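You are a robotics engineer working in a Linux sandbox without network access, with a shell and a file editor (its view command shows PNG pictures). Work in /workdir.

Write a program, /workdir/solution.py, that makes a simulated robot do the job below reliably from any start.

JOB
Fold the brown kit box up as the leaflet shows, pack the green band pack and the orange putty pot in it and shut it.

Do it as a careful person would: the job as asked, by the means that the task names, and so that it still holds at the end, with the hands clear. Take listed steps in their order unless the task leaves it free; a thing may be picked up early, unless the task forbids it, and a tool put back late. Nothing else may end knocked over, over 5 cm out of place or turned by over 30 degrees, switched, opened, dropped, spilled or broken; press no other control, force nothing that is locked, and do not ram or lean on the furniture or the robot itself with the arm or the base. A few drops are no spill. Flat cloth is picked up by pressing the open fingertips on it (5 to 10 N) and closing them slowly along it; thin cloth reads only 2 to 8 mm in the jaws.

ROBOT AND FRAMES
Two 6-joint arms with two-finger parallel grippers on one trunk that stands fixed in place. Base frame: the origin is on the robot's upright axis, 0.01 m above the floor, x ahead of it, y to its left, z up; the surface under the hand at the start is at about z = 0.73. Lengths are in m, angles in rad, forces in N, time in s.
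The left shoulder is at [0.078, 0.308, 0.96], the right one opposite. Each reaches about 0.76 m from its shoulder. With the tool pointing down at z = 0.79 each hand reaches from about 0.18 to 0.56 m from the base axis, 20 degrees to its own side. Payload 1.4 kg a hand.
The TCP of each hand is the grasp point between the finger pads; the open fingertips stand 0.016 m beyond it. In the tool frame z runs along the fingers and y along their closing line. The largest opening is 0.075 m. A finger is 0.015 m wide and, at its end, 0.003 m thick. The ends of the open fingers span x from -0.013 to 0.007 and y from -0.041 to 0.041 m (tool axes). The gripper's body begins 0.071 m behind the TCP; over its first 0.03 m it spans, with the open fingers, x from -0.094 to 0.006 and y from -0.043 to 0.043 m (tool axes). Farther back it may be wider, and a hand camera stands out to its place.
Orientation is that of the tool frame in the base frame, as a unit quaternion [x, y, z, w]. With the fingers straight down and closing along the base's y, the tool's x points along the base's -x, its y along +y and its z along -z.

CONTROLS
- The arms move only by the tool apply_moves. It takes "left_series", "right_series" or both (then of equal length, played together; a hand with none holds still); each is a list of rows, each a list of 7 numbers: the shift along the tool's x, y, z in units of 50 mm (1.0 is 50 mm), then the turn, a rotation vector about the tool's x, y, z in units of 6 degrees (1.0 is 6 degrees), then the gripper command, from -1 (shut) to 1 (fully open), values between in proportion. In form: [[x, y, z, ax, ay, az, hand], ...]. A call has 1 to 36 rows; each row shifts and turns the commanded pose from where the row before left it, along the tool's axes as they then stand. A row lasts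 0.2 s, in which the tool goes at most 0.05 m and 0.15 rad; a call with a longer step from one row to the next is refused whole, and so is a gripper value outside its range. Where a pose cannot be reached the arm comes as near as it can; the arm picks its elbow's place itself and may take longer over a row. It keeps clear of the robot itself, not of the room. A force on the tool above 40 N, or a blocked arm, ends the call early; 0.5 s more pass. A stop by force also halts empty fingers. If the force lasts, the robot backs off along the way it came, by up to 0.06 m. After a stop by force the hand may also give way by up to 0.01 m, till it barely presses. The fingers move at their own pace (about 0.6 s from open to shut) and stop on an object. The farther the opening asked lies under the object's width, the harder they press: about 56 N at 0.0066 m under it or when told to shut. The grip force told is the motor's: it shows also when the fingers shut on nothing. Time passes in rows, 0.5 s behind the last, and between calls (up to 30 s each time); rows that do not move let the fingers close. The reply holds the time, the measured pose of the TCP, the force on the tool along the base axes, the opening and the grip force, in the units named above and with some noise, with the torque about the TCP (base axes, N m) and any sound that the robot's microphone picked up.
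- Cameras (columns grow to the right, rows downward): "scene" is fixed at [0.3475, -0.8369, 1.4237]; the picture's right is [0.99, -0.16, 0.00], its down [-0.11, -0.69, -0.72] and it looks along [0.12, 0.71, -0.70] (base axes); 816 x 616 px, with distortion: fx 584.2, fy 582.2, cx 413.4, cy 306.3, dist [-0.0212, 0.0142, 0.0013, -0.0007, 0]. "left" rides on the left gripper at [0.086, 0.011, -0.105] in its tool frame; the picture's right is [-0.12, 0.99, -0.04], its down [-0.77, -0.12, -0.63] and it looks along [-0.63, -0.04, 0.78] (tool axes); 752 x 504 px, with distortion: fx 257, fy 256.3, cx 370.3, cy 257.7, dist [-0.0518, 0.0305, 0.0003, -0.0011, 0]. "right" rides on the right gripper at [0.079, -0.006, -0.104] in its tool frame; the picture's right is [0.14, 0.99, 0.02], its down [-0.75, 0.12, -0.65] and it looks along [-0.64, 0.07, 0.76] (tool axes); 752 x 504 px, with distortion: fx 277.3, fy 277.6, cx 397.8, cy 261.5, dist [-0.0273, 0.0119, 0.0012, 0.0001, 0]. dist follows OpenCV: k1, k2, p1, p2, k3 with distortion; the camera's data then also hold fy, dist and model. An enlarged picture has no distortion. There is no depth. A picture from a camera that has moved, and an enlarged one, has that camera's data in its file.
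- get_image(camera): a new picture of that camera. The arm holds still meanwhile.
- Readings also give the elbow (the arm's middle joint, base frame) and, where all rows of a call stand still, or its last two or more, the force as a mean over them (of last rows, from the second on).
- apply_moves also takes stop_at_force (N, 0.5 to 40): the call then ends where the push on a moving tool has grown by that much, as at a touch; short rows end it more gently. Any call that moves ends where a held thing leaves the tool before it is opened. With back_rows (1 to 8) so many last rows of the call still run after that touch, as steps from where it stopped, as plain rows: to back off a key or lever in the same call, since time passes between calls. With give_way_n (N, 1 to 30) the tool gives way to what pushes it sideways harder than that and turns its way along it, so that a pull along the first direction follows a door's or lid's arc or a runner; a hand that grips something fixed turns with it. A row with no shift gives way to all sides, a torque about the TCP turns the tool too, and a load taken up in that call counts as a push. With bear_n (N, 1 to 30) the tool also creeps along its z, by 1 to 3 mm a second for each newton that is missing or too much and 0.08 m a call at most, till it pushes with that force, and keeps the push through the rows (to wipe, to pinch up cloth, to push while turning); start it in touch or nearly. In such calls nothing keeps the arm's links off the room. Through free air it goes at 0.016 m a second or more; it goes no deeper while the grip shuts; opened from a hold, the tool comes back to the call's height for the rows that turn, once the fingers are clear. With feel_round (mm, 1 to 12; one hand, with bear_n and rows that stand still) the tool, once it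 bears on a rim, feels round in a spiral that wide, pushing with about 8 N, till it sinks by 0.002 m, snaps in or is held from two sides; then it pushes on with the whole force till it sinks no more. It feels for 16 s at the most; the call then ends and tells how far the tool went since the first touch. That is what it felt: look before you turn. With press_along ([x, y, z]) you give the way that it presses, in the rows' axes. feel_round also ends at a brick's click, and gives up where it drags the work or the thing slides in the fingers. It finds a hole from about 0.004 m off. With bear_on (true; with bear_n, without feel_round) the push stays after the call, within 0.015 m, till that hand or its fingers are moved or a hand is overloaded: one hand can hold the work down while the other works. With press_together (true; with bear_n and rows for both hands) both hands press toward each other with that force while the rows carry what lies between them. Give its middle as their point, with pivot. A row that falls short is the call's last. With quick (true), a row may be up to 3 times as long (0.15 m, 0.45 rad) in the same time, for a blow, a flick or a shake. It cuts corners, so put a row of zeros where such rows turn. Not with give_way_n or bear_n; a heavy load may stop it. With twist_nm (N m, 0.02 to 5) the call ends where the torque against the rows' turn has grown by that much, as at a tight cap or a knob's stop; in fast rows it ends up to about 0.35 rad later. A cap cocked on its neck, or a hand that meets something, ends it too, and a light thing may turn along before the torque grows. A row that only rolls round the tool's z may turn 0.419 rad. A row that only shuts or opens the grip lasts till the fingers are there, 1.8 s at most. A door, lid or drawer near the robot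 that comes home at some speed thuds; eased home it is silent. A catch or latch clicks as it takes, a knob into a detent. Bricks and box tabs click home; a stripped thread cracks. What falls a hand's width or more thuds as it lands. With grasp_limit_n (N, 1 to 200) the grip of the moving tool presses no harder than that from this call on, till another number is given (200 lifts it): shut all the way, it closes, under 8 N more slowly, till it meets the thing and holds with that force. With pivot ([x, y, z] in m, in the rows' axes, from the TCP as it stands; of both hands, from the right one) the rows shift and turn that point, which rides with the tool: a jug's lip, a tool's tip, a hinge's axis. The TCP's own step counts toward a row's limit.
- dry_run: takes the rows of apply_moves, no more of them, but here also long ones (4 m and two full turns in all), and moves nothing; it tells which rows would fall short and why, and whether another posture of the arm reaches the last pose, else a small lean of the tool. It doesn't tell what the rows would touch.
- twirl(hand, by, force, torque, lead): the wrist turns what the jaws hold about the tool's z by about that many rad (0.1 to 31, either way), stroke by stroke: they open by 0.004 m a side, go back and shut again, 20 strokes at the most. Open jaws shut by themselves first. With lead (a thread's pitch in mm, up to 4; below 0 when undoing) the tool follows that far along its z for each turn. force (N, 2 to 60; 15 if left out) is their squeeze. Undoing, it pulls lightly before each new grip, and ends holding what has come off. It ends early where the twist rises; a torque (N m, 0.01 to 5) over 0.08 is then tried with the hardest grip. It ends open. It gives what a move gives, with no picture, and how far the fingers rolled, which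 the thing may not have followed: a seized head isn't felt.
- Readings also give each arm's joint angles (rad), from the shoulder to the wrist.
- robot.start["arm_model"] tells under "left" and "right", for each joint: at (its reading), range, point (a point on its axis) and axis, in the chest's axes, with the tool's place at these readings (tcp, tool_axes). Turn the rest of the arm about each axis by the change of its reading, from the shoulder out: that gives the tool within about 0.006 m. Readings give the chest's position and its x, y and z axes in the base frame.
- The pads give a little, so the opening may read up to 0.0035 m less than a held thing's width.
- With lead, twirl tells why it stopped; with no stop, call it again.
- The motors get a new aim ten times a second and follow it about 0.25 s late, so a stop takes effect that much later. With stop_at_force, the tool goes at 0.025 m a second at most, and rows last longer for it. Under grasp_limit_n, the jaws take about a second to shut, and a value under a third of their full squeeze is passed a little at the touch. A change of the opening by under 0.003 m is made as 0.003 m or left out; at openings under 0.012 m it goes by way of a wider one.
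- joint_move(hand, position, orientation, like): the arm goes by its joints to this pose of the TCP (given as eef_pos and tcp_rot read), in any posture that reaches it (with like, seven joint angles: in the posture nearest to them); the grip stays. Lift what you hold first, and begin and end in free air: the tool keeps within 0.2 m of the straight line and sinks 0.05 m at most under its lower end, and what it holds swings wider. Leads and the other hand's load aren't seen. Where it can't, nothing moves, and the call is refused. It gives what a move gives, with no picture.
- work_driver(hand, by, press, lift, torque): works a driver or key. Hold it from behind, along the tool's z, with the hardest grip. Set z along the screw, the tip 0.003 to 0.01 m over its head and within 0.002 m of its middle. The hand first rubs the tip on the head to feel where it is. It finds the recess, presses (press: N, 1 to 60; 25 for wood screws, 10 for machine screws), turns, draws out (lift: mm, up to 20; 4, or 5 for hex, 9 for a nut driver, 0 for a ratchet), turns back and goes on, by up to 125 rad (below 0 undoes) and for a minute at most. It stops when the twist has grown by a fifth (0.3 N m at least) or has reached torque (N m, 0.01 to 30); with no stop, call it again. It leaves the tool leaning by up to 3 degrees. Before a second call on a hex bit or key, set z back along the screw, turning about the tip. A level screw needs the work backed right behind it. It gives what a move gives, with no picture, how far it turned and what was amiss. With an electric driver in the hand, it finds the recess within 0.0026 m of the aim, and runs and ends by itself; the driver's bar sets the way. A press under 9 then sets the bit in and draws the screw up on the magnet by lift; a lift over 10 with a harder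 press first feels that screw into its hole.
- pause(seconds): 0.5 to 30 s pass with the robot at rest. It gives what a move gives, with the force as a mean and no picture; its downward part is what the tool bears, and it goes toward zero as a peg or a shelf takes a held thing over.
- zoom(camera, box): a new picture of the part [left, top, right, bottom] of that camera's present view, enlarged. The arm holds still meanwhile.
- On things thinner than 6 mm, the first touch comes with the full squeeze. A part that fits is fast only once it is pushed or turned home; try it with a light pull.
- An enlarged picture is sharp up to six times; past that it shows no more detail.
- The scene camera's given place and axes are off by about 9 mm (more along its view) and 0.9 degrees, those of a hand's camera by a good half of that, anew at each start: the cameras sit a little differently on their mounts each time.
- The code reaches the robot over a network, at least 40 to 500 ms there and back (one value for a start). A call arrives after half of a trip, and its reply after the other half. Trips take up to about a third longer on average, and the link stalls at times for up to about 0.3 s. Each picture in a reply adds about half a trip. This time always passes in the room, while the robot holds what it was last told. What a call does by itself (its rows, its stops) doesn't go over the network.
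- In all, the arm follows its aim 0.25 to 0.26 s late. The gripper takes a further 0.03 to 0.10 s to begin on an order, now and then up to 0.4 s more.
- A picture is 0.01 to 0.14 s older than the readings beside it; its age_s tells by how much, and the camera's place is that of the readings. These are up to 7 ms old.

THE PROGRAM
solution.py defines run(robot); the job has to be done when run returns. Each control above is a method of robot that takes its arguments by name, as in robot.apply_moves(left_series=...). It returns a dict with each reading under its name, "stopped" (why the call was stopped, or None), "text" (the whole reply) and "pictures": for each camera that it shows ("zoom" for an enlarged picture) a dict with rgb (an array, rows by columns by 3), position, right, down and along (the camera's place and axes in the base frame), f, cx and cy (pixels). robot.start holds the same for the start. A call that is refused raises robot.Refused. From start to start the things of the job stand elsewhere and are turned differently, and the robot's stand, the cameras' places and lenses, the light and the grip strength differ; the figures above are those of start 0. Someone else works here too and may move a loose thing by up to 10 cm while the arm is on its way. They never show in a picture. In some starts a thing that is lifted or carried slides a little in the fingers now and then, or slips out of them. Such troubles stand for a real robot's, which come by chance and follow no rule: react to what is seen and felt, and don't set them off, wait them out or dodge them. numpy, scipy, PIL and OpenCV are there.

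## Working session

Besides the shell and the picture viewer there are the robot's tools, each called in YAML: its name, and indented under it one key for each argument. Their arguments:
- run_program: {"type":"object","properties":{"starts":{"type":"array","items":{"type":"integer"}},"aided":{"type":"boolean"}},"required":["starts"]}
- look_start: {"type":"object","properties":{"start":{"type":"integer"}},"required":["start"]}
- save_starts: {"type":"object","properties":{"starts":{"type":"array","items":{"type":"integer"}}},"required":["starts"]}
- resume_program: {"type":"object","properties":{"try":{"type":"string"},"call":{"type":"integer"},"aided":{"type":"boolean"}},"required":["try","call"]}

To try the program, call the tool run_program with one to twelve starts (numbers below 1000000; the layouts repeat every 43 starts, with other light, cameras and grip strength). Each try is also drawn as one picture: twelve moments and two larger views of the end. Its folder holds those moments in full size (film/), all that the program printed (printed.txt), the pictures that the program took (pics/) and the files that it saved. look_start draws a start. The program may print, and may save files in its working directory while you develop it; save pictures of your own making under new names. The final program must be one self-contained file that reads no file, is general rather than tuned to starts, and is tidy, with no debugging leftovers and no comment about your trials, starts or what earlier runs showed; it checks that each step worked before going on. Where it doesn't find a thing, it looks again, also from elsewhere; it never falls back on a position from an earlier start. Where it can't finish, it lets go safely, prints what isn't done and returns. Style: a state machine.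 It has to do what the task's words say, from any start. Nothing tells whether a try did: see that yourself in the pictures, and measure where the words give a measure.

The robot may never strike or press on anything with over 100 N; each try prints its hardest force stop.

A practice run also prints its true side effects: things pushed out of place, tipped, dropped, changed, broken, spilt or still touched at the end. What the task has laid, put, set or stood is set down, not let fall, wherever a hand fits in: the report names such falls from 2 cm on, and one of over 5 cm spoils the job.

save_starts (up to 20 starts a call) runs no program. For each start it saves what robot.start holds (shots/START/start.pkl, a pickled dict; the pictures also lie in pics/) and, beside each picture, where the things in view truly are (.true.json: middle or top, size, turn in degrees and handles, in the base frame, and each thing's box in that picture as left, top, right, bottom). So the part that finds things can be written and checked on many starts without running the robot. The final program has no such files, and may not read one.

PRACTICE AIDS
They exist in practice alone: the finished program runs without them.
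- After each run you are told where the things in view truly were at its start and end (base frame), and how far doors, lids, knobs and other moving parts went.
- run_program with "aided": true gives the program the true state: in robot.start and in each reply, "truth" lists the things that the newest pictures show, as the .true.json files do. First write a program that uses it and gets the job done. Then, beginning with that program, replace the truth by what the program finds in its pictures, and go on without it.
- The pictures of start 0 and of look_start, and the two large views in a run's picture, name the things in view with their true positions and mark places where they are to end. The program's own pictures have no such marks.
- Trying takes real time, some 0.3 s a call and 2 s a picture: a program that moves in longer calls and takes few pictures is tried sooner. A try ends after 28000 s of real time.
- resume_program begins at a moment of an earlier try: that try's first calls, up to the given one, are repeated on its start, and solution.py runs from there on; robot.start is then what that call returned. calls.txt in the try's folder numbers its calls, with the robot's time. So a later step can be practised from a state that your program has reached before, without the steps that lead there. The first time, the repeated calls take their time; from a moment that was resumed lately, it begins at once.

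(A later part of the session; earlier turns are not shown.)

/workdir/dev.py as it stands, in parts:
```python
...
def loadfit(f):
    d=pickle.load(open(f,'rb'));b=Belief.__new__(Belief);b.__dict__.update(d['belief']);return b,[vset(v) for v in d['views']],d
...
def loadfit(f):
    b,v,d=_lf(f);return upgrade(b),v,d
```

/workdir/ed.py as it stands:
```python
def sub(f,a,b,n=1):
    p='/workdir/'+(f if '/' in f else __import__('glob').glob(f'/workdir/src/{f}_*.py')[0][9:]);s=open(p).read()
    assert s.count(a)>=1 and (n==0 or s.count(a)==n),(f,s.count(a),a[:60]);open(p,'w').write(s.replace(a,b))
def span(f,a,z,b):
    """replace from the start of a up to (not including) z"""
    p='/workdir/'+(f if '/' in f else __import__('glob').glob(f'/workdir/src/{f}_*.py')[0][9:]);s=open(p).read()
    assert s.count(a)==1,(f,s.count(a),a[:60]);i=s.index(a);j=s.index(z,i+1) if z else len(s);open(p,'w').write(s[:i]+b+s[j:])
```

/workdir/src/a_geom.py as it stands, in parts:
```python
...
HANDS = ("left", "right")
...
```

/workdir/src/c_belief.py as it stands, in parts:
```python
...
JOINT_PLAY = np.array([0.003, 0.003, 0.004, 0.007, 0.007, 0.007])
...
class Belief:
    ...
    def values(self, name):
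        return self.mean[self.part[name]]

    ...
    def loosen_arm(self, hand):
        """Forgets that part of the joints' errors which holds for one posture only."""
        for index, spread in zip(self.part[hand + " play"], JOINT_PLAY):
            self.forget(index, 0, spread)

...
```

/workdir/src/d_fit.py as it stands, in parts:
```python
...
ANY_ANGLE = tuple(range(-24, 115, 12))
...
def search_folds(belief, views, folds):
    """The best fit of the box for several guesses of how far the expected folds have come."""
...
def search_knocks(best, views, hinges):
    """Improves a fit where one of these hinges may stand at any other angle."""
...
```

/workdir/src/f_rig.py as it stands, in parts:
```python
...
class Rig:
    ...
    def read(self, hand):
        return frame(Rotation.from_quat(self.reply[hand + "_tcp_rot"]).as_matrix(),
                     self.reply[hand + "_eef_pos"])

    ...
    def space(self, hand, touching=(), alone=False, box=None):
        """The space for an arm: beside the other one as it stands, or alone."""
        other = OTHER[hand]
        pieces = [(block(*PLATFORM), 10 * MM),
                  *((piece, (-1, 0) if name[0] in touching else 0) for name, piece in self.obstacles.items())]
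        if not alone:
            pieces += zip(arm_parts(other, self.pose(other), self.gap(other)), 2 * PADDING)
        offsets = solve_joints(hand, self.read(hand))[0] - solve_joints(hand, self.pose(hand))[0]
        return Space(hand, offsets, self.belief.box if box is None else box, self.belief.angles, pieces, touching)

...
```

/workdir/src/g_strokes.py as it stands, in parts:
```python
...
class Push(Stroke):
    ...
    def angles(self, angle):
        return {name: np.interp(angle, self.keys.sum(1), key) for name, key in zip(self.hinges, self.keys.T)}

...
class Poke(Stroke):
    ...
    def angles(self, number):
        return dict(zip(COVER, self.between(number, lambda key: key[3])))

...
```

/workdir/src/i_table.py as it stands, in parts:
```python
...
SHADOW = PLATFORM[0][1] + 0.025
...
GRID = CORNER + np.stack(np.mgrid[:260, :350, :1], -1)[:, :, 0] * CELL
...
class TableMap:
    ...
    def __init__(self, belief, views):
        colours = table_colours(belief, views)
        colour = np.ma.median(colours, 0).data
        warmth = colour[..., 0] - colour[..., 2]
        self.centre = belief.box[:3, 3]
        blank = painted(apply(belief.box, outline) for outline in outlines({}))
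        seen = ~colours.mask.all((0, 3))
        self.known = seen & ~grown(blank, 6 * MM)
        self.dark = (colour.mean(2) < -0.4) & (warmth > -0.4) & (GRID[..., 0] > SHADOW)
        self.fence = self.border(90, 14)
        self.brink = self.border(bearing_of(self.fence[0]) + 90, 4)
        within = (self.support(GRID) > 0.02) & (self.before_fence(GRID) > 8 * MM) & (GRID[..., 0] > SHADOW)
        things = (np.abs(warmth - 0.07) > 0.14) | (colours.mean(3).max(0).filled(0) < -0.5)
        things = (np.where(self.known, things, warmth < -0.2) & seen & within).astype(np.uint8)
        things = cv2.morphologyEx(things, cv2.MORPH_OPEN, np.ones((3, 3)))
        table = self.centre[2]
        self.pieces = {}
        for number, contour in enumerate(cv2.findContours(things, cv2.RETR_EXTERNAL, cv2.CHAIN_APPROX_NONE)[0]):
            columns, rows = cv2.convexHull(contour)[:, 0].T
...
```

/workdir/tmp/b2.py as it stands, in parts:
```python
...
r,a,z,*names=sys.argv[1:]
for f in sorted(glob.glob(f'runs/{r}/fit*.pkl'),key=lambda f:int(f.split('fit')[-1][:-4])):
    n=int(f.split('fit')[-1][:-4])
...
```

```bash
cd /workdir && sed -n 1,283p src/j_pack.py
```

```text
# ----------------------------------------------------------------------------
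# Packing
# ----------------------------------------------------------------------------

STOWAGE = np.array([78, 65]) * MM
PINCH = 11 * MM


def stowed_by(item, place):
    """How far an item at this place in the box keeps from where wings and flap come down."""
    return STOWAGE - np.abs(apply(place, item.body)[:, :2]).max(0)


def straddle(lean, roll, gap):
    """The tool with its lowest fingertip on the ground and the middle of its pads over the origin."""
    rot = spin(Y, -lean) @ DOWN
    pose = frame(spin(X, roll)) @ tip_pose(rot[:, 2] * 9 * MM, rot, TIP - 4 * MM * X * (1 - abs(rot[2, 0])))
    return shifted(pose, -min(apply(pose, lowest_tip(rot, side * gap / 2))[2] for side in SIGNS) * Z)


class Take(Plan):
    """The jaws take an item by its sides, after it has been drawn aside; closing, they turn it square."""

    touching = ("flat",)

    def __init__(self, item, box, hand, end, aside, turn, lean, roll, along, slack):
        self.item, self.hand, self.aside, self.lean, self.along = item, hand, aside, lean, along
        askew = 0 if item.round else abs(turn)
        self.gap = min(item.size[1] + slack + 0.55 * MM * askew, OPEN)
        self.local = frame(spin(Z, end), aside * Y) @ frame(spin(Z, turn), along * X) @ straddle(lean, roll, self.gap)
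        points = apply(self.local, [TIP + side * self.gap / 2 * Y for side in (0, *SIGNS)])
        if aside:
            points = np.vstack([points, item.body + aside * Y])
        outside = (np.abs(apply(inverse(box) @ item.pose, points)) - PANELS["floor"].outline.max(0))[:, :2].max(1)
        self.spare = [(outside * np.sign(outside[0])).min() - (15 * MM if aside else 4 * MM)]
        self.cost = (lean ** 2 / 130 + roll ** 2 / 8 + askew ** 2 / 15 + 3.5 * abs(aside / MM) ** 0.5) * MM
        self.cost += 0.2 * (along / item.size[0]) ** 2 + 2 * (22 * MM - slack)
        self.text = f"Take {hand} {item.name[:5]} e{end:.0f} s{aside*1000:.0f} t{turn:.0f} l{lean:.0f} r{roll:.0f} a{along*1000:.0f} g{self.gap*1000:.0f}"

    def __repr__(self):
        return self.text

    def pose(self, up):
        return shifted(self.item.pose @ self.local, up * Z)

    def stands(self, box):
        return [(self.pose(up), self.gap, ()) for up in (3 * MM, 0.05)]


class Nudge(Plan):
    """Shut fingertips feel for the top of a long item, hook behind it and draw it to where it can be taken."""

    touching, gap = ("flat",), SHUT

    def __init__(self, item, aside, hand, veer, turn, lean):
        self.hand, self.item, self.aside = hand, item, aside
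        bearing = bearing_of(self.item.pose[:3, 3] - SHOULDER[hand]) + veer
        self.rot = attitude(bearing + turn, bearing + 180, lean)
        self.berth = (9 + 7 * np.tan(np.radians(lean))) * MM
        self.cost = (lean ** 2 / 130 + turn ** 2 / 400) * MM
        self.text = f"Nudge {hand} v{veer:.0f} t{turn:.0f} l{lean:.0f}"

    def __repr__(self):
        return self.text

    def pose(self, up, aside=0):
        return tip_pose(apply(self.item.pose, (0, aside, self.item.size[2] + up)), self.rot, lowest_tip(self.rot))

    def path(self):
        behind = -np.sign(self.aside) * (self.item.size[1] / 2 + self.berth)
        end = behind + self.aside + np.sign(self.aside) * 6 * MM
        return [self.pose(up * MM, aside) for up, aside in ((8, 0), (8, behind), (-12, behind), (-12, end), (40, end))]

    def stands(self, box):
        return [(pose, SHUT, ()) for pose in (self.pose(0.05), *self.path())]


class Flatten(Nudge):
    """Shut fingertips bear on an item that lies propped up, and draw it off its prop."""

    def pose(self, up, aside=0):
        item = self.item
        body, normal = apply(item.pose, item.body), item.pose[:3, 2] * np.sign(item.pose[2, 2])
        middle = body.mean(0)
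        top = min(item.size[2] / 2 / normal[2], body[:, 2].max() - middle[2])
        sunk = min(middle[2] + top - body[:, 2].min() - item.size[2], aside / 3)
        return tip_pose(middle + (top + up - sunk) * Z + aside * unit(normal * [1, 1, 0]), self.rot, lowest_tip(self.rot))

    def path(self):
        return [self.pose(up * MM, aside) for up, aside in ((-3, 0), (-3, self.aside), (50, self.aside))]


class Put(Plan):
    """Sets a held item down in the box; if the hand leans less than it did, the floor turns it level in the jaws."""

    def __init__(self, item, other, others, hand, taken, about, turn, x, y, lean, roll):
        self.item, self.hand, self.gap, self.tilt = item, hand, item.size[1] + 9 * MM, abs(lean - taken)
        self.place = frame(spin(Z, about + turn), (x, y, HALF_CARD))
        self.local = straddle(lean, roll, self.gap)
        fingers = apply(self.pose(IDENTITY, 0), hand_parts(round(self.gap, 3))[:2].reshape(-1, 3))
        reach = (np.vstack([apply(self.place, item.body), fingers]) @ ROUND.T).max(0)
        apart = max(((apply(place, other.body) @ ROUND.T).min(0) - reach).max() for place in others)
        self.spare = np.r_[2 * stowed_by(item, self.place), apart - (8 * MM if other.packed is None else 0)]
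        self.cost = (self.tilt ** 2 / 40 + roll ** 2 / 4) * MM
        self.text = f"Put {hand} {x*1000:.0f},{y*1000:.0f} y{about+turn:.0f} l{lean:.0f} r{roll:.0f} {self.spare*1000}"

    def __repr__(self):
        return self.text

    def pose(self, box, up):
        along = 0 if self.item.round else apply(self.item.grip, TIP - PINCH * Z)[0]
        return box @ self.place @ shifted(self.local, along * X + up * Z)

    def hover(self, box):
        return self.pose(box, 0.075 + 0.7 * self.item.size[0] * np.sin(np.radians(self.tilt)))

    def stands(self, box):
        return [(pose, self.gap, ()) for pose in (self.pose(box, 2 * MM), self.pose(box, 0.04), self.hover(box))]


class Packer(Hands):
    """Finds the items, takes them and sets them down in the box."""

    def __init__(self, robot):
        super().__init__(robot)
        self.items, self.map, self.taken = make_items(), None, None

    @property
    def loose(self):
        return [item for item in self.items if item.packed is None]

    def sight(self, item, views):
        """Takes in where these views show an item lying; tells whether they do."""
        pose, share = max((item.find(self.belief, self.map, view) for view in views), key=lambda found: found[1])
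        report_item(item, pose, share)
        if share > 0.6:
            if item.pose is not None and pose[:3, 0] @ item.pose[:3, 0] < 0:
                pose = pose @ frame(spin(Z, 180))
            item.pose, self.obstacles[item.name] = pose, apply(pose, item.bulk)
            place = inverse(self.belief.box) @ pose
            if self.locked and not item.fallen and stowed_by(item, place).min() > -4 * MM:
                item.packed = place
                del self.obstacles[item.name]
        return share > 0.6

    def seek(self, item):
        """Looks for an item where it was last seen, and then all over the table."""
        centre = self.belief.box[:3, 3]
        targets = [] if item.pose is None else [item.pose[:3, 3]]
        for target in targets + [centre + way for way in (0.15 * X, 0 * X, 0.12 * X - 0.15 * Y)]:
            for hand, turn in itertools.product(HANDS[::1 if target[1] > -0.05 else -1], (0, 45)):
                with contextlib.suppress(NoRoom):
                    view = self.peer(hand, target, turn)
                    for other in self.loose:
                        if other is not item:
                            self.sight(other, [view])
                    if self.sight(item, [view]):
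                        return
        raise Trouble("the %s is not to be seen" % item.name)

    def peer(self, hand, target, turn=0):
        self.park(OTHER[hand])
        self.travel(hand, self.viewpoint(hand, target, turn, 0, 0.13), OPEN)
        return self.picture(hand)

    def takes(self, item):
        found = []
        for hand in HANDS:
            way = (item.pose[:3, 3] - SHOULDER[hand])[:2]
            far = np.interp(np.linalg.norm(way), (0.5, 0.7), (0, 1))
            if item.round:
                choices, turn, along = [[bearing_of(way) - bearing_of(item.pose[:3, 0])], [0]], 100 - 75 * far, 9 * MM
            else:
                nearer = -np.sign(item.pose[0, 1])
                choices, turn, along = [(0, 180), np.array([0, 35, 85, 130, -40]) * MM * nearer], 22, 32 * MM
            found += self.families(Take, (item, self.belief.box, hand), choices,
                                   [(-turn, turn), (45 * far - 10, 55), (-10, 10), (-along, 0), (13 * MM, 22 * MM)])
        return found

    def puts(self, take):
        other, = (each for each in self.items if each is not take.item)
        others = [other.packed] if other.packed is not None else other.berths
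        return self.families(Put, (take.item, other, others, take.hand, take.lean), [(-90, -45, 0, 45, 90) * 2],
                             [(-25, 25), (-0.05, 0.05), (-0.038, 0.038), (-15, 35), (-8, 8)])

    def choose_for(self, item, families):
        """The best plan for handling an item, which does not count as being in the way itself."""
        obstacles = self.obstacles
        self.obstacles = {name: piece for name, piece in obstacles.items() if name != item.name}
        self.obstacles.update({other.name: apply(self.belief.box @ other.packed, other.body)
                               for other in self.items if other.packed is not None})
        try:
            return self.choose(families)[0]
        finally:
            self.obstacles = obstacles

    def way_to_fetch(self, item):
        """A plan that takes an item so that it can be put into the box, or first draws it aside for that."""
        def nudging(kind, aside):
            return self.choose_for(item, self.families(kind, (item, aside), [HANDS * 2], [(-40, 40), (-90, 90), (15, 60)]))

        if item.propped:
            return nudging(Flatten, 0.035)
        take = self.choose_for(item, self.takes(item))
        item.grip = shifted(straddle(take.lean, 0, 0), take.along * X + 2 * MM * Z)
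        self.choose_for(item, self.puts(take))
        return nudging(Nudge, take.aside) if take.aside else take

    def fetch(self, item):
        """Takes or nudges an item; plans anew where the hand, once over it, sees it lie elsewhere."""
        for _ in range(3):
            plan = self.way_to_fetch(item)
            hand, expected = plan.hand, plan.pose(0.05)
            self.park(OTHER[hand])
            self.travel(hand, expected, plan.gap)
            if not self.sight(item, [self.picture(hand)]):
                break
            if np.linalg.norm(apply(plan.pose(0.05), WRIST) - apply(expected, WRIST)) < 0.02:
                trim = (self.land(hand, plan.pose(0)) - plan.pose(0))[:3, 3]
                return self.nudge(plan, trim) if plan.aside else self.take(plan, trim)
        raise Trouble("the %s is no longer where it was" % item.name)

    def nudge(self, nudge, trim):
        self.move(nudge.hand, [shifted(pose, trim) for pose in nudge.path()], 0.006)

    def take(self, take, trim):
        hand, item = take.hand, take.item
        self.move(hand, [shifted(take.pose(2.5 * MM), trim), SHUT, SHUT], 0.01, grasp_limit_n=14)
        self.where(hand)
        if not -6 * MM < self.gap(hand) - item.size[1] < 9 * MM:
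            raise Trouble("the jaws have missed the %s" % item.name)
        self.taken = take
        del self.obstacles[item.name]
        self.move(hand, [take.pose(0.05)], 0.02)

    def carrying(self, hand):
        return bool(self.taken) and self.taken.hand == hand and self.gap(hand) > self.taken.item.size[1] / 2

    def carry(self, goal):
        hand, item = self.taken.hand, self.taken.item
        space = self.space(hand)
        space.load = apply(inverse(item.grip), block(*zip(item.body.min(0) - 8 * MM, item.body.max(0) + 8 * MM)))[None]
        self.move(hand, space.route(self.aim(hand), goal, self.gap(hand)), 0.03)
        self.anchor(hand)

    def check_grip(self):
        """Sees how the item now sits in the jaws, and where the box is below it."""
        hand, item = self.taken.hand, self.taken.item
        view = self.picture(hand)
        camera, (rays, plain) = self.belief.camera(view)[0], item.rays(view)
        if not self.carrying(hand):
            raise Trouble("the %s has slipped out of the jaws" % item.name)
        pose = self.pose(hand) @ inverse(item.grip)
        own = unit(rays) @ unit(apply(inverse(camera), pose[:3, 3])) > 0.8
        if own.any():
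            seen, share = item.fit(camera, rays[own], plain[own], [pose], (0.012, 0.001, 0.004, 0.02, 0.15, 0.02))
            log('in hand', round(share, 2), (inverse(pose) @ seen)[:3, 3] * 1000, np.degrees(rotvec((inverse(pose) @ seen)[:3, :3])))
            pose = seen if share > 0.3 else pose
        item.grip = inverse(pose) @ self.pose(hand)
        view.hide([apply(inverse(camera) @ pose, item.body[::5])])
        self.take_in([view], {})

    def put(self):
        hand, item, belief = self.taken.hand, self.taken.item, self.belief
        put, = self.choose(self.puts(self.taken))
        self.carry(put.hover(belief.box))
        self.check_grip()
        trim = self.settle(hand, put.hover(belief.box))
        self.set_down(shifted(put.pose(belief.box, 0), trim), put.gap, 0.075)
        item.pose = belief.box @ put.place
        if not self.sight(item, [self.picture(hand)]):
            self.seek(item)

    def set_down(self, pose, gap, lift):
        hand = self.taken.hand
        self.move(hand, [shifted(pose, 1.5 * MM * Z)], 0.01, stop_at_force=GUARD)
        self.where(hand)
        self.taken.item.fallen, self.taken = not self.carrying(hand), None
        self.move(hand, [gap, gap, gap, shifted(pose, lift * Z)], 0.015)
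```

```bash
cd /workdir && cat src/d_fit.py; sed -n 1,164p src/c_belief.py
```

```text
# ----------------------------------------------------------------------------
# Fitting the folded box to pictures
# ----------------------------------------------------------------------------

def edge_samples():
    """Points along the panels' edges: panel, place, outward normal, and which hinge it is."""
    rows = []
    for number, (name, panel) in enumerate(PANELS.items()):
        for a, b in zip(panel.outline, np.roll(panel.outline, -1, 0)):
            count = int(np.linalg.norm(b - a) / (4 * MM))
            normal = np.cross(unit(b - a), Z)
            if count < 3 or (name != "floor" and normal @ panel.outward < -0.999):
                continue
            hinges = [i for i, child in enumerate(PANELS.values())
                      if child.parent == name and normal @ child.outward > 0.999]
            for share in (np.arange(count) + 0.5) / count:
                point = a + (b - a) * share
                if name == "inner" and normal[1] > 0.9 and 33 * MM < abs(point[0]) < 66 * MM:
                    point = point + 3 * MM * Y
                rows.append((number, point, normal, hinges[0] if hinges else 0))
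    for x in np.r_[-65:-33:2.5, 35:67:2.5]:
        rows.append((0, np.array([x, 74.3, 0]) * MM, Y, -1))
    return [np.array(column) for column in zip(*rows)]


EDGE_PANEL, EDGE_POINT, EDGE_NORMAL, EDGE_HINGE = edge_samples()


def carried_by():
    """Which hinges (columns) move which panel (rows)."""
    table = np.zeros((len(PANELS), len(HINGES)))
    for row, name in enumerate(PANELS):
        while name != "floor":
            table[row, HINGES.index(name)] = 1
            name = PANELS[name].parent
    return table


CARRIED = carried_by()


def card_depths(frames, rays, margin):
    """For each panel and ray from the camera: at which multiple of the ray it is hit, or inf."""
    depths = np.full((len(frames), len(rays)), np.inf)
    for number, (pose, panel) in enumerate(zip(frames, PANELS.values())):
        eye, local = inverse(pose)[:3, 3], rays @ pose[:3, :3]
        normals = np.cross(unit(np.roll(panel.outline, -1, 0) - panel.outline), Z)
        limits = np.r_[(normals * panel.outline).sum(1) + margin, HALF_CARD, HALF_CARD]
        normals = np.vstack([normals, Z, -Z])
        rate = local @ normals.T + 1e-12
        reach = (limits - normals @ eye) / rate
        enter = np.where(rate < 0, reach, 0).max(1)
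        hit = enter < np.where(rate > 0, reach, np.inf).min(1)
        depths[number, hit] = enter[hit]
    return depths


class Sketch:
    """The edges of the box that a view should show."""

    def __init__(self, view, box_in_camera, angles):
        self.frames = np.array([box_in_camera @ f for f in panel_frames(angles).values()])
        rot = self.frames[EDGE_PANEL, :3, :3]
        points = np.einsum("nij,nj->ni", rot, EDGE_POINT) + self.frames[EDGE_PANEL, :3, 3]
        outward, face = np.einsum("nij,nj->ni", rot, EDGE_NORMAL), rot[:, :, 2]
        along = np.cross(face, outward)
        side = unit(np.cross(along, points))
        side *= np.sign((side * outward).sum(1) + 1e-12)[:, None]
        cut, slot = EDGE_HINGE == 0, EDGE_HINGE < 0
        lift = (side * face).sum(1)
        offset = np.where(cut[:, None], face * np.sign(lift)[:, None], side) * HALF_CARD
        scale = view.focal[0] / np.maximum(points[:, 2], 0.01)
        own = np.arange(len(PANELS))[:, None]
        own = (own == EDGE_PANEL) | ((own == EDGE_HINGE) & (EDGE_HINGE > 0))
        covered = np.where(own, np.inf, card_depths(self.frames, points, MM)).min(0)
        covered = (1 - covered) * np.linalg.norm(points, axis=1) > 3 * MM
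        beyond = points + offset + side * (3 / scale + MM)[:, None]
        free = np.isinf(card_depths(self.frames, beyond, 0).min(0))
        free &= np.isinf(card_depths(self.frames, beyond + side * 3 * MM, 0).min(0))
        towards = -face * np.sign((face * points).sum(1))[:, None] * HALF_CARD
        child = self.frames[np.maximum(EDGE_HINGE, 0), :3, 2]
        corner = (face + child) / np.maximum(1 + (face * child).sum(1), 0.7)[:, None]
        inner = (face * points).sum(1) < 0
        both = inner == ((child * points).sum(1) < 0)
        crease = np.where(inner[:, None], corner, -unit(corner)) * HALF_CARD
        offset = np.where(((EDGE_HINGE > 0) & both)[:, None], crease, offset)
        offset = np.where(slot[:, None], towards, offset)
        points = points + offset
        pixels = view.pixels(points)
        tangent = view.pixels(points + along * MM) - pixels
        normal = unit(tangent[:, ::-1] * [1, -1])
        normal *= np.sign(((view.pixels(points + side * MM) - pixels) * normal).sum(1))[:, None]
        other = np.where(slot[:, None], points + outward * 2.2 * MM, points - 2 * offset)
        width = np.abs(((view.pixels(other) - pixels) * normal).sum(1))
        bend = np.abs(np.r_[0, list(angles.values())])[np.maximum(EDGE_HINGE, 0)]
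        keep = ~covered & (points[:, 2] > 0.03) & view.inside(pixels, 5)
        keep &= (np.abs(points[:, :2]).max(1) < 1.7 * points[:, 2]) & (cut | slot | (bend > 30))
        keep &= sample(view.hidden, pixels) == 0
        self.points, self.pixels, self.normal = points[keep], pixels[keep], normal[keep]
        self.panel, self.free, self.slot = EDGE_PANEL[keep], (free & ~slot)[keep], slot[keep]
        self.crease = (EDGE_HINGE > 0)[keep]
        self.width = np.where(slot | (cut & ((outward * points).sum(1) < 0)), width, 0)[keep]
        self.scale = scale[keep]
        self.weight = np.minimum(np.linalg.norm(tangent, axis=1)[keep], 1.0)


def edge_strength(view, sketch, reach):
    """How much the picture looks like each sketched edge, at steps of a pixel across it."""
    steps = np.arange(-reach, reach + 1)[None, :, None]

    def across(image, shift):
        shift = np.reshape(shift, (-1, 1, 1))
        return sample(image, sketch.pixels[:, None] + sketch.normal[:, None] * (steps + shift))

    within, before, after, beyond = (across(view.smooth, shift) for shift in (-3 - sketch.width, -1, 1, 3))
    cooler = np.log(within[..., 0] / within[..., 2] * beyond[..., 2] / beyond[..., 0])
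    rise = (after - before)[..., 2] / beyond[..., 2] * (beyond[..., 2] > 1.1 * within[..., 2])
    contrast = np.mean([across(view.contrast, -share * sketch.width) for share in (0, 0.5, 1)], 0)
    contrast = 0.5 * np.tanh(np.maximum(contrast - 0.5, 0))
    on_dark = 0.5 * contrast * (beyond[..., 2] < within[..., 2])
    return np.where(sketch.free[:, None], np.maximum(3 * rise, on_dark) * (cooler > 0.15), contrast * (np.abs(cooler) < 0.2))


def fit_box(belief, views, rounds=8):
    """Updates the belief from pictures; gives the found and the sketched lengths of outline and of inner edges."""
    size = len(belief.mean)
    play = np.tile([0.0004] * 3 + [0.003] * 3, len(views))
    prior = np.r_[belief.mean, np.zeros(len(play))]
    cov = np.zeros((len(prior),) * 2)
    cov[:size, :size], cov[size:, size:] = belief.cov, np.diag(play ** 2)
    scales = np.sqrt(np.diag(cov))
    stiffness = np.linalg.inv(cov / np.outer(scales, scales)) / np.outer(scales, scales)
    state = prior.copy()
    for turn in range(rounds):
        parts, lengths = [], np.zeros((2, 2))
        for number, view in enumerate(views):
            own = size + 6 * number + np.arange(6)
            camera, camera_slopes = belief.camera(view)
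            camera = camera @ twist(state[own])
            sketch = Sketch(view, inverse(camera) @ belief.box, belief.angles)
            if len(sketch.points) < 10:
                continue
            pull = np.stack([((view.pixels(sketch.points + d * 1e-5) - sketch.pixels)
                              * sketch.normal).sum(1) * 1e5 for d in np.eye(3)], 1) @ camera[:3, :3].T
            wrench = np.c_[pull, np.cross(apply(camera, sketch.points), pull)]
            slopes = np.zeros((len(pull), len(state)))
            slopes[:, :size] = -wrench @ camera_slopes
            slopes[:, own] = -wrench @ twist_columns(camera[:3, :3], camera[:3, 3])
            slopes[:, belief.part["box"]] = wrench @ twist_columns(np.eye(3), belief.box[:3, 3])
            hinges = np.array([twist_columns(f[:3, :3], apply(f, PANELS[n].hinge))[:, 3:] @ PANELS[n].axis
                               for n, f in zip(HINGES, camera @ sketch.frames[1:])]).T
            slopes[:, belief.part["angles"]] = np.radians(wrench @ hinges) * CARRIED[sketch.panel]
            spread = np.sqrt(((slopes @ cov) * slopes).sum(1))
            spread = np.minimum(spread, 20) * 0.55 ** turn + 0.4 + 0.3 * MM * sketch.scale
            reach = int(min(2.5 * spread.max(), 50)) + 2
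            strength = edge_strength(view, sketch, reach)
            steps = np.arange(-reach, reach + 1)
            liked = strength * np.exp(-0.5 * (steps / (2 * spread[:, None] + 1)) ** 2)
            peak = (strength[:, 1:-1] >= strength[:, :-2]) & (strength[:, 1:-1] >= strength[:, 2:])
            best, rows = (liked[:, 1:-1] * peak).argmax(1) + 1, np.arange(len(pull))
            low, top, high = (strength[rows, best + k] for k in (-1, 0, 1))
            miss = steps[best] + np.clip((low - high) / np.minimum(2 * (low - 2 * top + high), -1e-6), -1, 1)
            noise = (1.0 + 0.9 * MM * sketch.scale) * np.where(sketch.free, 1, 1.5 + sketch.crease)
            trust = np.clip((top - 0.1) / 0.3, 0, 1) * sketch.weight / noise ** 2
            parts.append((slopes, miss, trust, spread))
            met = (top > 0.15) & (np.abs(miss) < 1 + MM * sketch.scale)
            lengths += [[sketch.weight[kind & met].sum(), sketch.weight[kind].sum()] for kind in (sketch.free, ~sketch.free)]
            view.debug = sketch, miss, top, met
        if not parts:
            return lengths
        slopes, miss, trust, spread = (np.concatenate(p) for p in zip(*parts))
        change = np.zeros(len(state))
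        for slack in (3, 2, 1.4):
            weight = trust / (1 + ((miss - slopes @ change) / (slack * spread)) ** 2) ** 2
            normal = stiffness + slopes.T @ (slopes * weight[:, None])
            change = np.linalg.solve(normal, slopes.T @ (weight * miss) + stiffness @ (prior - state))
        state = state + change
        belief.mean = state[:size].copy()
    posterior = np.linalg.inv(normal * np.outer(scales, scales)) * np.outer(scales, scales)
    belief.cov = (posterior + posterior.T)[:size, :size] / 2
    return lengths


ANY_ANGLE = tuple(range(-24, 115, 12))


def guesses(before, folds):
    """Angles to be tried, with their unlikeliness: all mixtures of listed angles, or shares of the expected folds."""
    if any(isinstance(angles, tuple) for angles in folds.values()):
        return [(dict(zip(folds, angles)), 0) for angles in itertools.product(*folds.values())]
    change = sum(abs(angle - before[name]) for name, angle in folds.items())
    return [({name: before[name] + share * (angle - before[name]) for name, angle in folds.items()}, 2 * abs(share - 1))
            for share in (np.linspace(0, 1.4, int(change / 9) + 3) if folds else [1])]


# How well a belief matches pictures, and the amount and share of the box's edges that was found in them.
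Fit = collections.namedtuple("Fit", "score found share belief")


def search_folds(belief, views, folds):
    """The best fit of the box for several guesses of how far the expected folds have come."""
    fits = []
    for angles, unlikeliness in guesses(belief.angles, folds):
        guess = copy.deepcopy(belief)
        for name, angle in angles.items():
            guess.expect(name, angle, 7)
        found, sketched = fit_box(guess, views).T
        sunk = -min(outline[:, 2].min() for outline in outlines(guess.angles))
        score = (2 * found - sketched) @ (2, 1) - unlikeliness - 3 * max(sunk / MM - 6, 0)
        fits.append(Fit(score, found @ (2, 1), found @ (2, 1) / (sketched @ (2, 1) + 20), guess))
    best = max(fits, key=lambda fit: fit.score)
    for score, *_, rival in fits:
        for name in folds:
            if score > best.score - 5 and abs(rival.angles[name] - best.belief.angles[name]) > 10:
                best.belief.expect(name, best.belief.angles[name], 10)
    return best


def search_knocks(best, views, hinges):
    """Improves a fit where one of these hinges may stand at any other angle."""
    for name in hinges:
        knocked = search_folds(best.belief, views, {name: ANY_ANGLE})
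        margin = 4 + abs(knocked.belief.angles[name] - best.belief.angles[name]) / 20
        if min(knocked.score - best.score, 2 * (knocked.found - best.found)) > margin and knocked.belief.doubt(name) < 4:
            best = knocked
    return best


# ----------------------------------------------------------------------------
# What the robot believes: errors of arms and cameras, the box's place and its folds
# ----------------------------------------------------------------------------

JOINT_PLAY = np.array([0.003, 0.003, 0.004, 0.007, 0.007, 0.007])


def twist(values):
    return frame(rodrigues(values[3:]), values[:3])


def twist_columns(rot, point):
    """Base-frame twists of unit shifts along, and turns about, the axes rot through point."""
    out = np.zeros((6, 6))
    out[:3, :3] = out[3:, 3:] = rot
    out[:3, 3:] = np.cross(point, rot.T).T
    return out


class Belief:
    """One Gaussian over all that is not read exactly."""

    def __init__(self, start):
        links = np.tile([0.002] * 3 + [0.005] * 3, (6, 1))
        links[0, :3], links[:4, 3] = 0.006, 0.012
        links[:, 3:] += JOINT_AXES * np.array([0.008, 0.025, 0.03, 0.06, 0.02, 0.05])[:, None]
        spreads = {"box": [0.1, 0.1, 0.015, 0.001, 0.001, 1.0],
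                   "angles": [0.3] * len(HINGES),
                   "scene": [0.006, 0.006, 0.015, 0.012, 0.012, 0.012]}
        self.mount = {}
        for hand in HANDS:
            spreads[hand + " links"] = links.ravel()
            spreads[hand + " sag"] = [1e-5, 0.002, 0.004, 0.01, 0.012, 1e-5]
            spreads[hand + " gain"] = [0.012, 0.008, 0.01, 0.008, 0.008, 0.006]
            spreads[hand] = [0.004, 0.004, 0.007, 0.008, 0.008, 0.009]
            model = start["arm_model"][hand]
            tool = frame(nearest_rotation(model["tool_axes"]), start[hand + "_eef_pos"])
            self.mount[hand] = inverse(tool) @ View(hand, start["pictures"][hand]).read
        spreads.update({hand + " play": JOINT_PLAY for hand in HANDS})
        self.part, at = {}, 0
        for name, values in spreads.items():
            self.part[name] = np.arange(at, at + len(values))
            at += len(values)
        self.mean = np.r_[0.4, -0.15, 0.737, np.zeros(at - 3)]
        self.cov = np.diag(np.concatenate(list(spreads.values())) ** 2)

    def values(self, name):
        return self.mean[self.part[name]]

    @property
    def box(self):
        x, y, z, roll, pitch, yaw = self.values("box")
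        return frame(rodrigues([roll, pitch, 0]) @ rodrigues(yaw * Z), (x, y, z))

    @property
    def yaw(self):
        return np.degrees(self.values("box")[5])

    @property
    def stand(self):
        return np.array([*self.values("box")[:2], self.yaw])

    def box_at(self, stand):
        return frame(spin(Z, stand[2]), (*stand[:2], self.values("box")[2]))

    @property
    def angles(self):
        return dict(zip(HINGES, self.values("angles")))

    def index(self, hinge):
        return self.part["angles"][HINGES.index(hinge)]

    def doubt(self, hinge):
        return np.sqrt(self.cov[self.index(hinge), self.index(hinge)])

    def forget(self, index, value, spread):
        self.mean[index] = value
        self.cov[index, :] = self.cov[:, index] = 0
        self.cov[index, index] = spread ** 2

    def expect(self, hinge, degrees, spread):
        self.forget(self.index(hinge), degrees, spread)

    def expect_box(self, x, y, yaw, spread, turn):
        self.forget(0, x, spread)
        self.forget(1, y, spread)
        self.forget(5, np.radians(yaw), np.radians(turn))

    def loosen_box(self, spread, turn):
        self.expect_box(*self.box[:2, 3], self.yaw, spread, turn)

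    def loosen_arm(self, hand):
        """Forgets that part of the joints' errors which holds for one posture only."""
        for index, spread in zip(self.part[hand + " play"], JOINT_PLAY):
            self.forget(index, 0, spread)

    def links(self, hand, read):
        """The true link frames when the tool is read at this pose."""
        joints = solve_joints(hand, read)[0]
        joints = (joints + self.values(hand + " play") + self.values(hand + " sag") * weight_torques(hand, joints)
                  + self.values(hand + " gain") * (joints - JOINT_USUAL))
        errors = self.values(hand + " links").reshape(6, 6)
        out, pose = [], frame(None, SHOULDER[hand])
        for point, axis, angle, error in zip(JOINT_POINTS, JOINT_AXES, joints, errors):
            rot = rodrigues(error[3:]) @ rodrigues(axis * angle)
            pose = pose @ frame(rot, point + error[:3] - rot @ point)
            out.append(pose)
        return out

    def true_pose(self, hand, read):
        solved = forward(hand, solve_joints(hand, read)[0])
        return self.links(hand, read)[-1] @ TOOL_AT_ZERO @ inverse(solved) @ read

    def read_pose(self, hand, true):
        """The reading at which the tool truly has this pose."""
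        read = true
        for _ in range(3):
            read = read @ inverse(self.true_pose(hand, read)) @ true
        return read

    def tool_slopes(self, hand, read):
        """The tool's base-frame twist per unit of each unknown."""
        slopes = np.zeros((6, len(self.mean)))
        columns = [twist_columns(link[:3, :3], apply(link, point))
                   for link, point in zip(self.links(hand, read), JOINT_POINTS)]
        slopes[:, self.part[hand + " links"]] = np.hstack(columns)
        about_axes = np.array([c[:, 3:] @ a for c, a in zip(columns, JOINT_AXES)]).T
        joints = solve_joints(hand, read)[0]
        slopes[:, self.part[hand + " play"]] = about_axes
        slopes[:, self.part[hand + " sag"]] = about_axes * weight_torques(hand, joints)
        slopes[:, self.part[hand + " gain"]] = about_axes * (joints - JOINT_USUAL)
        return slopes

    def camera(self, view):
        """A view's true camera pose, and its base-frame twist per unit of each unknown."""
        if view.name == "scene":
            pose, slopes = view.read, np.zeros((6, len(self.mean)))
        else:
            read = view.read @ inverse(self.mount[view.name])
            pose = self.true_pose(view.name, read) @ self.mount[view.name]
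            slopes = self.tool_slopes(view.name, read)
        pose = pose @ twist(self.values(view.name))
        slopes[:, self.part[view.name]] = twist_columns(pose[:3, :3], pose[:3, 3])
        return pose, slopes

    def measure(self, slopes, misses, noise):
        slopes = np.atleast_2d(slopes)
        spread = slopes @ self.cov @ slopes.T + np.eye(len(slopes)) * noise ** 2
        gain = self.cov @ slopes.T @ np.linalg.inv(spread)
        self.mean = self.mean + gain @ np.atleast_1d(misses)
        self.cov = self.cov - gain @ spread @ gain.T


# ----------------------------------------------------------------------------
# Pictures
# ----------------------------------------------------------------------------

def nearest_rotation(axes):
    left, _, right = np.linalg.svd(np.array(axes, float).T)
    return left @ right
```

```bash
cd /workdir && rm -f tmp/m.png; cat tmp/a1.py; python3 tmp/a1.py runs/090_start10/fit{010,790,855,931,957,966}.pkl
```

```text
exec(open('/workdir/dev.py').read())
ims=[]
for f in sys.argv[1:]:
    b,views,d=loadfit(f)
    print({k:round(float(v)) for k,v in b.angles.items()});print({k:round(v['now']) for k,v in d['truth'].items() if 'now' in v})
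    best=search_folds(b,views,d['folds']);print(best.share)
    fit_box(best.belief,views)
    ims+=[dbg(v) for v in views]
tile(ims,2,752)
{'front': 0, 'rim': 0, 'inner': 0, 'back': 0, 'lid': 0, 'flap': 0, 'near': 0, 'near front ear': 0, 'near back ear': 0, 'near wing': 0, 'far': 0, 'far front ear': 0, 'far back ear': 0, 'far wing': 0}
{}
0.8418382271838731
{'front': 90, 'rim': 81, 'inner': 99, 'back': -1, 'lid': 0, 'flap': 80, 'near': 89, 'near front ear': 89, 'near back ear': 93, 'near wing': 92, 'far': 89, 'far front ear': 90, 'far back ear': 96, 'far wing': 100}
{'inner': 92, 'front': 90, 'flap': 78, 'rim': 87, 'near front ear': 90, 'far front ear': 90, 'near': 90, 'lid': 0, 'far': 89, 'far wing': 100, 'near wing': 91, 'near back ear': 92}
0.5581936685857128
{'front': 89, 'rim': 81, 'inner': 99, 'back': 36, 'lid': 25, 'flap': 81, 'near': 89, 'near front ear': 89, 'near back ear': 92, 'near wing': 92, 'far': 89, 'far front ear': 90, 'far back ear': 95, 'far wing': 100}
{'far': 89, 'far front ear': 90, 'rim': 87, 'inner': 92, 'front': 90, 'far back ear': 96, 'far wing': 100, 'flap': 78, 'lid': 18, 'back': 41, 'near back ear': 93, 'near': 90, 'near wing': 91, 'near front ear': 90}
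0.4659355543449895
{'front': 89, 'rim': 81, 'inner': 98, 'back': 39, 'lid': 20, 'flap': 83, 'near': 89, 'near front ear': 89, 'near back ear': 91, 'near wing': 91, 'far': 89, 'far front ear': 90, 'far back ear': 95, 'far wing': 100}
{'near': 90, 'near front ear': 90, 'near back ear': 92, 'rim': 87, 'inner': 92, 'front': 90, 'back': 41, 'near wing': 91, 'far front ear': 90, 'far back ear': 96, 'far': 89, 'lid': 18}
0.48597328197633927
{'front': 89, 'rim': 81, 'inner': 98, 'back': 40, 'lid': 20, 'flap': 83, 'near': 89, 'near front ear': 89, 'near back ear': 90, 'near wing': 91, 'far': 89, 'far front ear': 90, 'far back ear': 95, 'far wing': 101}
{'far': 89, 'far back ear': 96, 'far wing': 100, 'far front ear': 90, 'back': 41, 'rim': 87, 'inner': 92, 'front': 90, 'lid': 18, 'flap': 78, 'near': 90, 'near back ear': 92, 'near front ear': 90, 'near wing': 91}
0.2220798125176136
{'front': 89, 'rim': 81, 'inner': 98, 'back': 40, 'lid': 103, 'flap': 83, 'near': 89, 'near front ear': 89, 'near back ear': 90, 'near wing': 91, 'far': 89, 'far front ear': 90, 'far back ear': 95, 'far wing': 101}
{'rim': 87, 'inner': 92, 'front': 90, 'near front ear': 90, 'far front ear': 90, 'near': 90, 'far': 89, 'near back ear': 92, 'far back ear': 96, 'back': 30, 'near wing': 91, 'far wing': 100}
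0.3436073677196947
```

View /workdir/tmp/m.png

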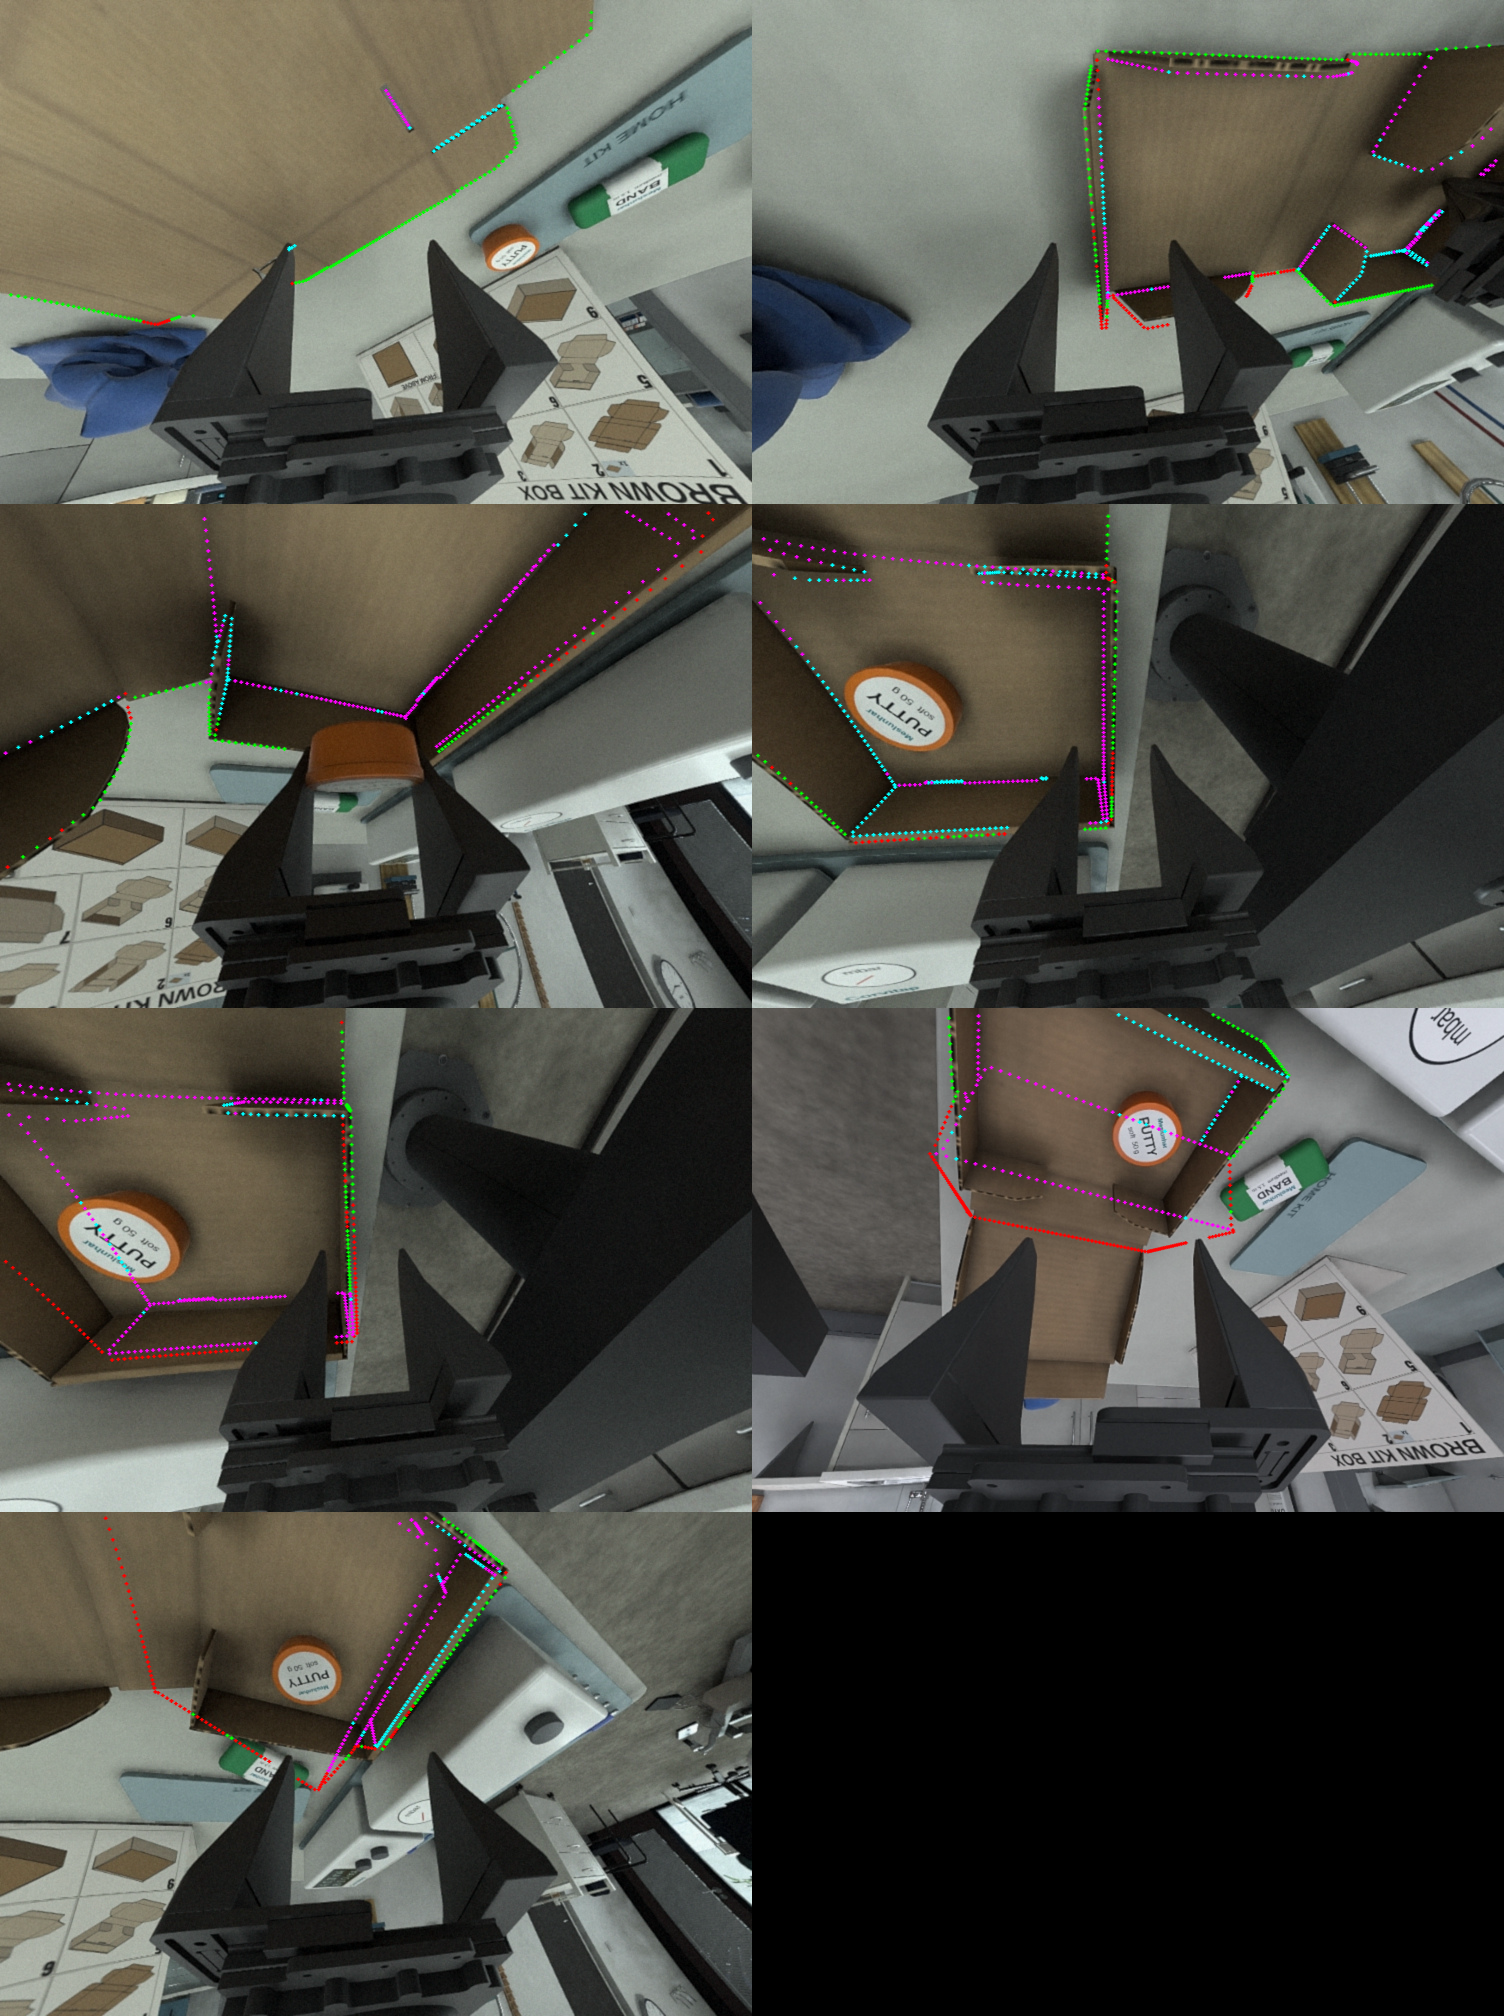

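```bash
cd /workdir && cp -r src old/src090 && cat > tmp/f17.py <<'E'
from ed import *
span('d','def search_knocks',None,'''def search_knocks(best, views, hinges):
    """Improves a fit where these hinges are in doubt or may have been knocked, which seldom folds one much further."""
    knocks = {}
    for name in hinges:
        angle, doubt = best.belief.angles[name], best.belief.doubt(name)
        fit = search_folds(best.belief, views, {name: tuple(a for a in ANY_ANGLE if a < max(angle, 0) + 30 or doubt > 8)})
        margin = 4 + abs(fit.belief.angles[name] - angle) / 20
        if min(fit.score - best.score, 2 * (fit.found - best.found)) > margin and fit.belief.doubt(name) < 4:
            knocks[name] = fit
    if not knocks:
        return best
    return search_knocks(knocks.pop(max(knocks, key=lambda name: knocks[name].score)), views, knocks)
''')
sub('c','''    def loosen_arm(self, hand):
        """Forgets that part of the joints' errors which holds for one posture only."""
        for index, spread in zip(self.part[hand + " play"], JOINT_PLAY):''','''    def loosen_arm(self, hand, times=1):
        """Forgets that part of the joints' errors which holds for one posture only."""
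        for index, spread in zip(self.part[hand + " play"], times * JOINT_PLAY):''')
sub('i','''& (GRID[..., 0] > SHADOW)
        things''','''& (GRID[..., 0] > SHADOW)
        within &= np.linalg.norm((GRID - self.centre)[..., :2], axis=-1) < 0.53
        things''')
sub('f','(-1, 0) if name[0] in touching','(-1, -0.025) if name[0] in touching')
E
PYTHONPATH=. python3 tmp/f17.py; cat > tmp/pl.py <<'E'
exec(open('/workdir/dev.py').read())
for r in sys.argv[1:]:
  S=[]
  for f in sorted(glob.glob(f'runs/{r}/fit*.pkl'),key=lambda f:int(f[f.index('fit')+3:-4])):
    b,views,d=loadfit(f)
    if d['folds'] or len(views)>1 or views[0].name=='scene': continue
    h=views[0].name;o=[]
    for t in (0,2.5,5):
        c=copy.deepcopy(b)
        if t: c.loosen_arm(h,t)
        F=search_folds(c,views,{});o+=[F.share,np.sqrt(np.mean((F.belief.values(h+' play')/JOINT_PLAY)**2))]
    S.append((h,o))
    if o[0]<.6: print(f[-10:],h,np.array(o),np.degrees(F.belief.values(h+' play')))
  for h in HANDS: print(r,h,np.mean([o for k,o in S if k==h],0))
E
time python3 tmp/pl.py 090_start10 090_start57 090_start18 090_start59
```

```text
fit289.pkl right [0.29 0.15 0.76 2.7  0.76 4.25] [ 1.25 -0.4   1.06  2.01  0.29  0.68]
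fit510.pkl right [0.48 2.62 0.74 4.93 0.76 5.61] [-1.06  1.66 -0.   -1.44  1.46 -2.24]
fit605.pkl right [0.34 0.29 0.61 5.06 0.63 6.06] [ 0.07  2.02  0.86 -1.53  2.19 -1.94]
fit790.pkl right [0.56 1.21 0.7  3.57 0.72 4.18] [-0.22 -1.42 -0.95  1.56 -0.64  0.29]
fit823.pkl right [0.52 0.92 0.72 4.25 0.71 5.86] [-1.7  -1.7  -0.31  0.97  0.   -0.61]
fit855.pkl right [0.47 1.21 0.5  2.49 0.57 3.33] [-0.06  0.88  0.46 -1.35  1.29 -1.54]
fit884.pkl right [0.38 0.92 0.58 4.15 0.6  4.77] [ 0.87  0.45  2.05 -0.19  1.93  0.26]
fit887.pkl right [0.59 0.75 0.69 1.03 0.62 0.77] [ 0.01  0.2   0.31 -0.19  0.1   0.14]
fit928.pkl right [0.29 0.98 0.64 4.82 0.65 5.34] [-0.84  1.58  1.05 -0.04  1.1  -2.34]
fit931.pkl right [0.49 3.44 0.6  4.29 0.61 4.73] [ 0.19  1.52  1.43 -0.54  1.46  0.45]
fit957.pkl right [0.22 1.18 0.32 3.25 0.39 5.19] [ 0.62  1.53  1.6   0.19 -0.52 -1.71]
090_start10 left [0.81 0.52 0.82 1.13 0.83 1.84]
090_start10 right [0.71 1.13 0.77 2.28 0.77 2.99]
fit019.pkl left [0.49 0.13 0.86 0.45 0.86 0.57] [-0.05 -0.08 -0.22 -0.01 -0.18 -0.29]
fit595.pkl right [0.57 1.24 0.68 1.46 0.69 1.77] [-0.5  -0.45 -0.    0.4   0.41  0.48]
fit727.pkl right [0.53 2.77 0.86 4.92 0.87 5.45] [ 0.54 -0.85 -0.29  2.76  1.58 -3.57]
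090_start57 left [0.8  0.45 0.82 0.85 0.82 1.28]
090_start57 right [0.78 0.91 0.81 1.45 0.81 2.02]
fit324.pkl left [0.52 0.22 0.59 0.95 0.61 1.7 ] [-0.51 -0.34  0.12 -0.26  0.3  -0.74]
fit640.pkl right [0.6  1.41 0.66 2.41 0.68 4.64] [ 0.46  1.47 -1.36  0.69  1.2   0.47]
090_start18 left [0.8  0.39 0.81 0.93 0.81 1.41]
090_start18 right [0.81 0.82 0.82 1.36 0.82 1.9 ]
fit245.pkl left [0.57 0.35 0.56 0.9  0.56 1.53] [ 0.3   0.41 -0.44  0.18 -0.17  0.41]
fit318.pkl right [0.5  0.7  0.53 2.11 0.53 3.79] [-0.63  1.15  0.55 -1.56  1.08  0.07]
fit934.pkl right [0.55 1.17 0.69 3.52 0.69 4.92] [ 0.61  1.78 -0.8  -0.25  1.38 -0.41]
090_start59 left [0.8  0.58 0.8  1.01 0.81 1.65]
090_start59 right [0.77 0.82 0.79 1.44 0.79 2.12]
real	1m43.518s
user	3m24.745s
sys	0m0.504s
```

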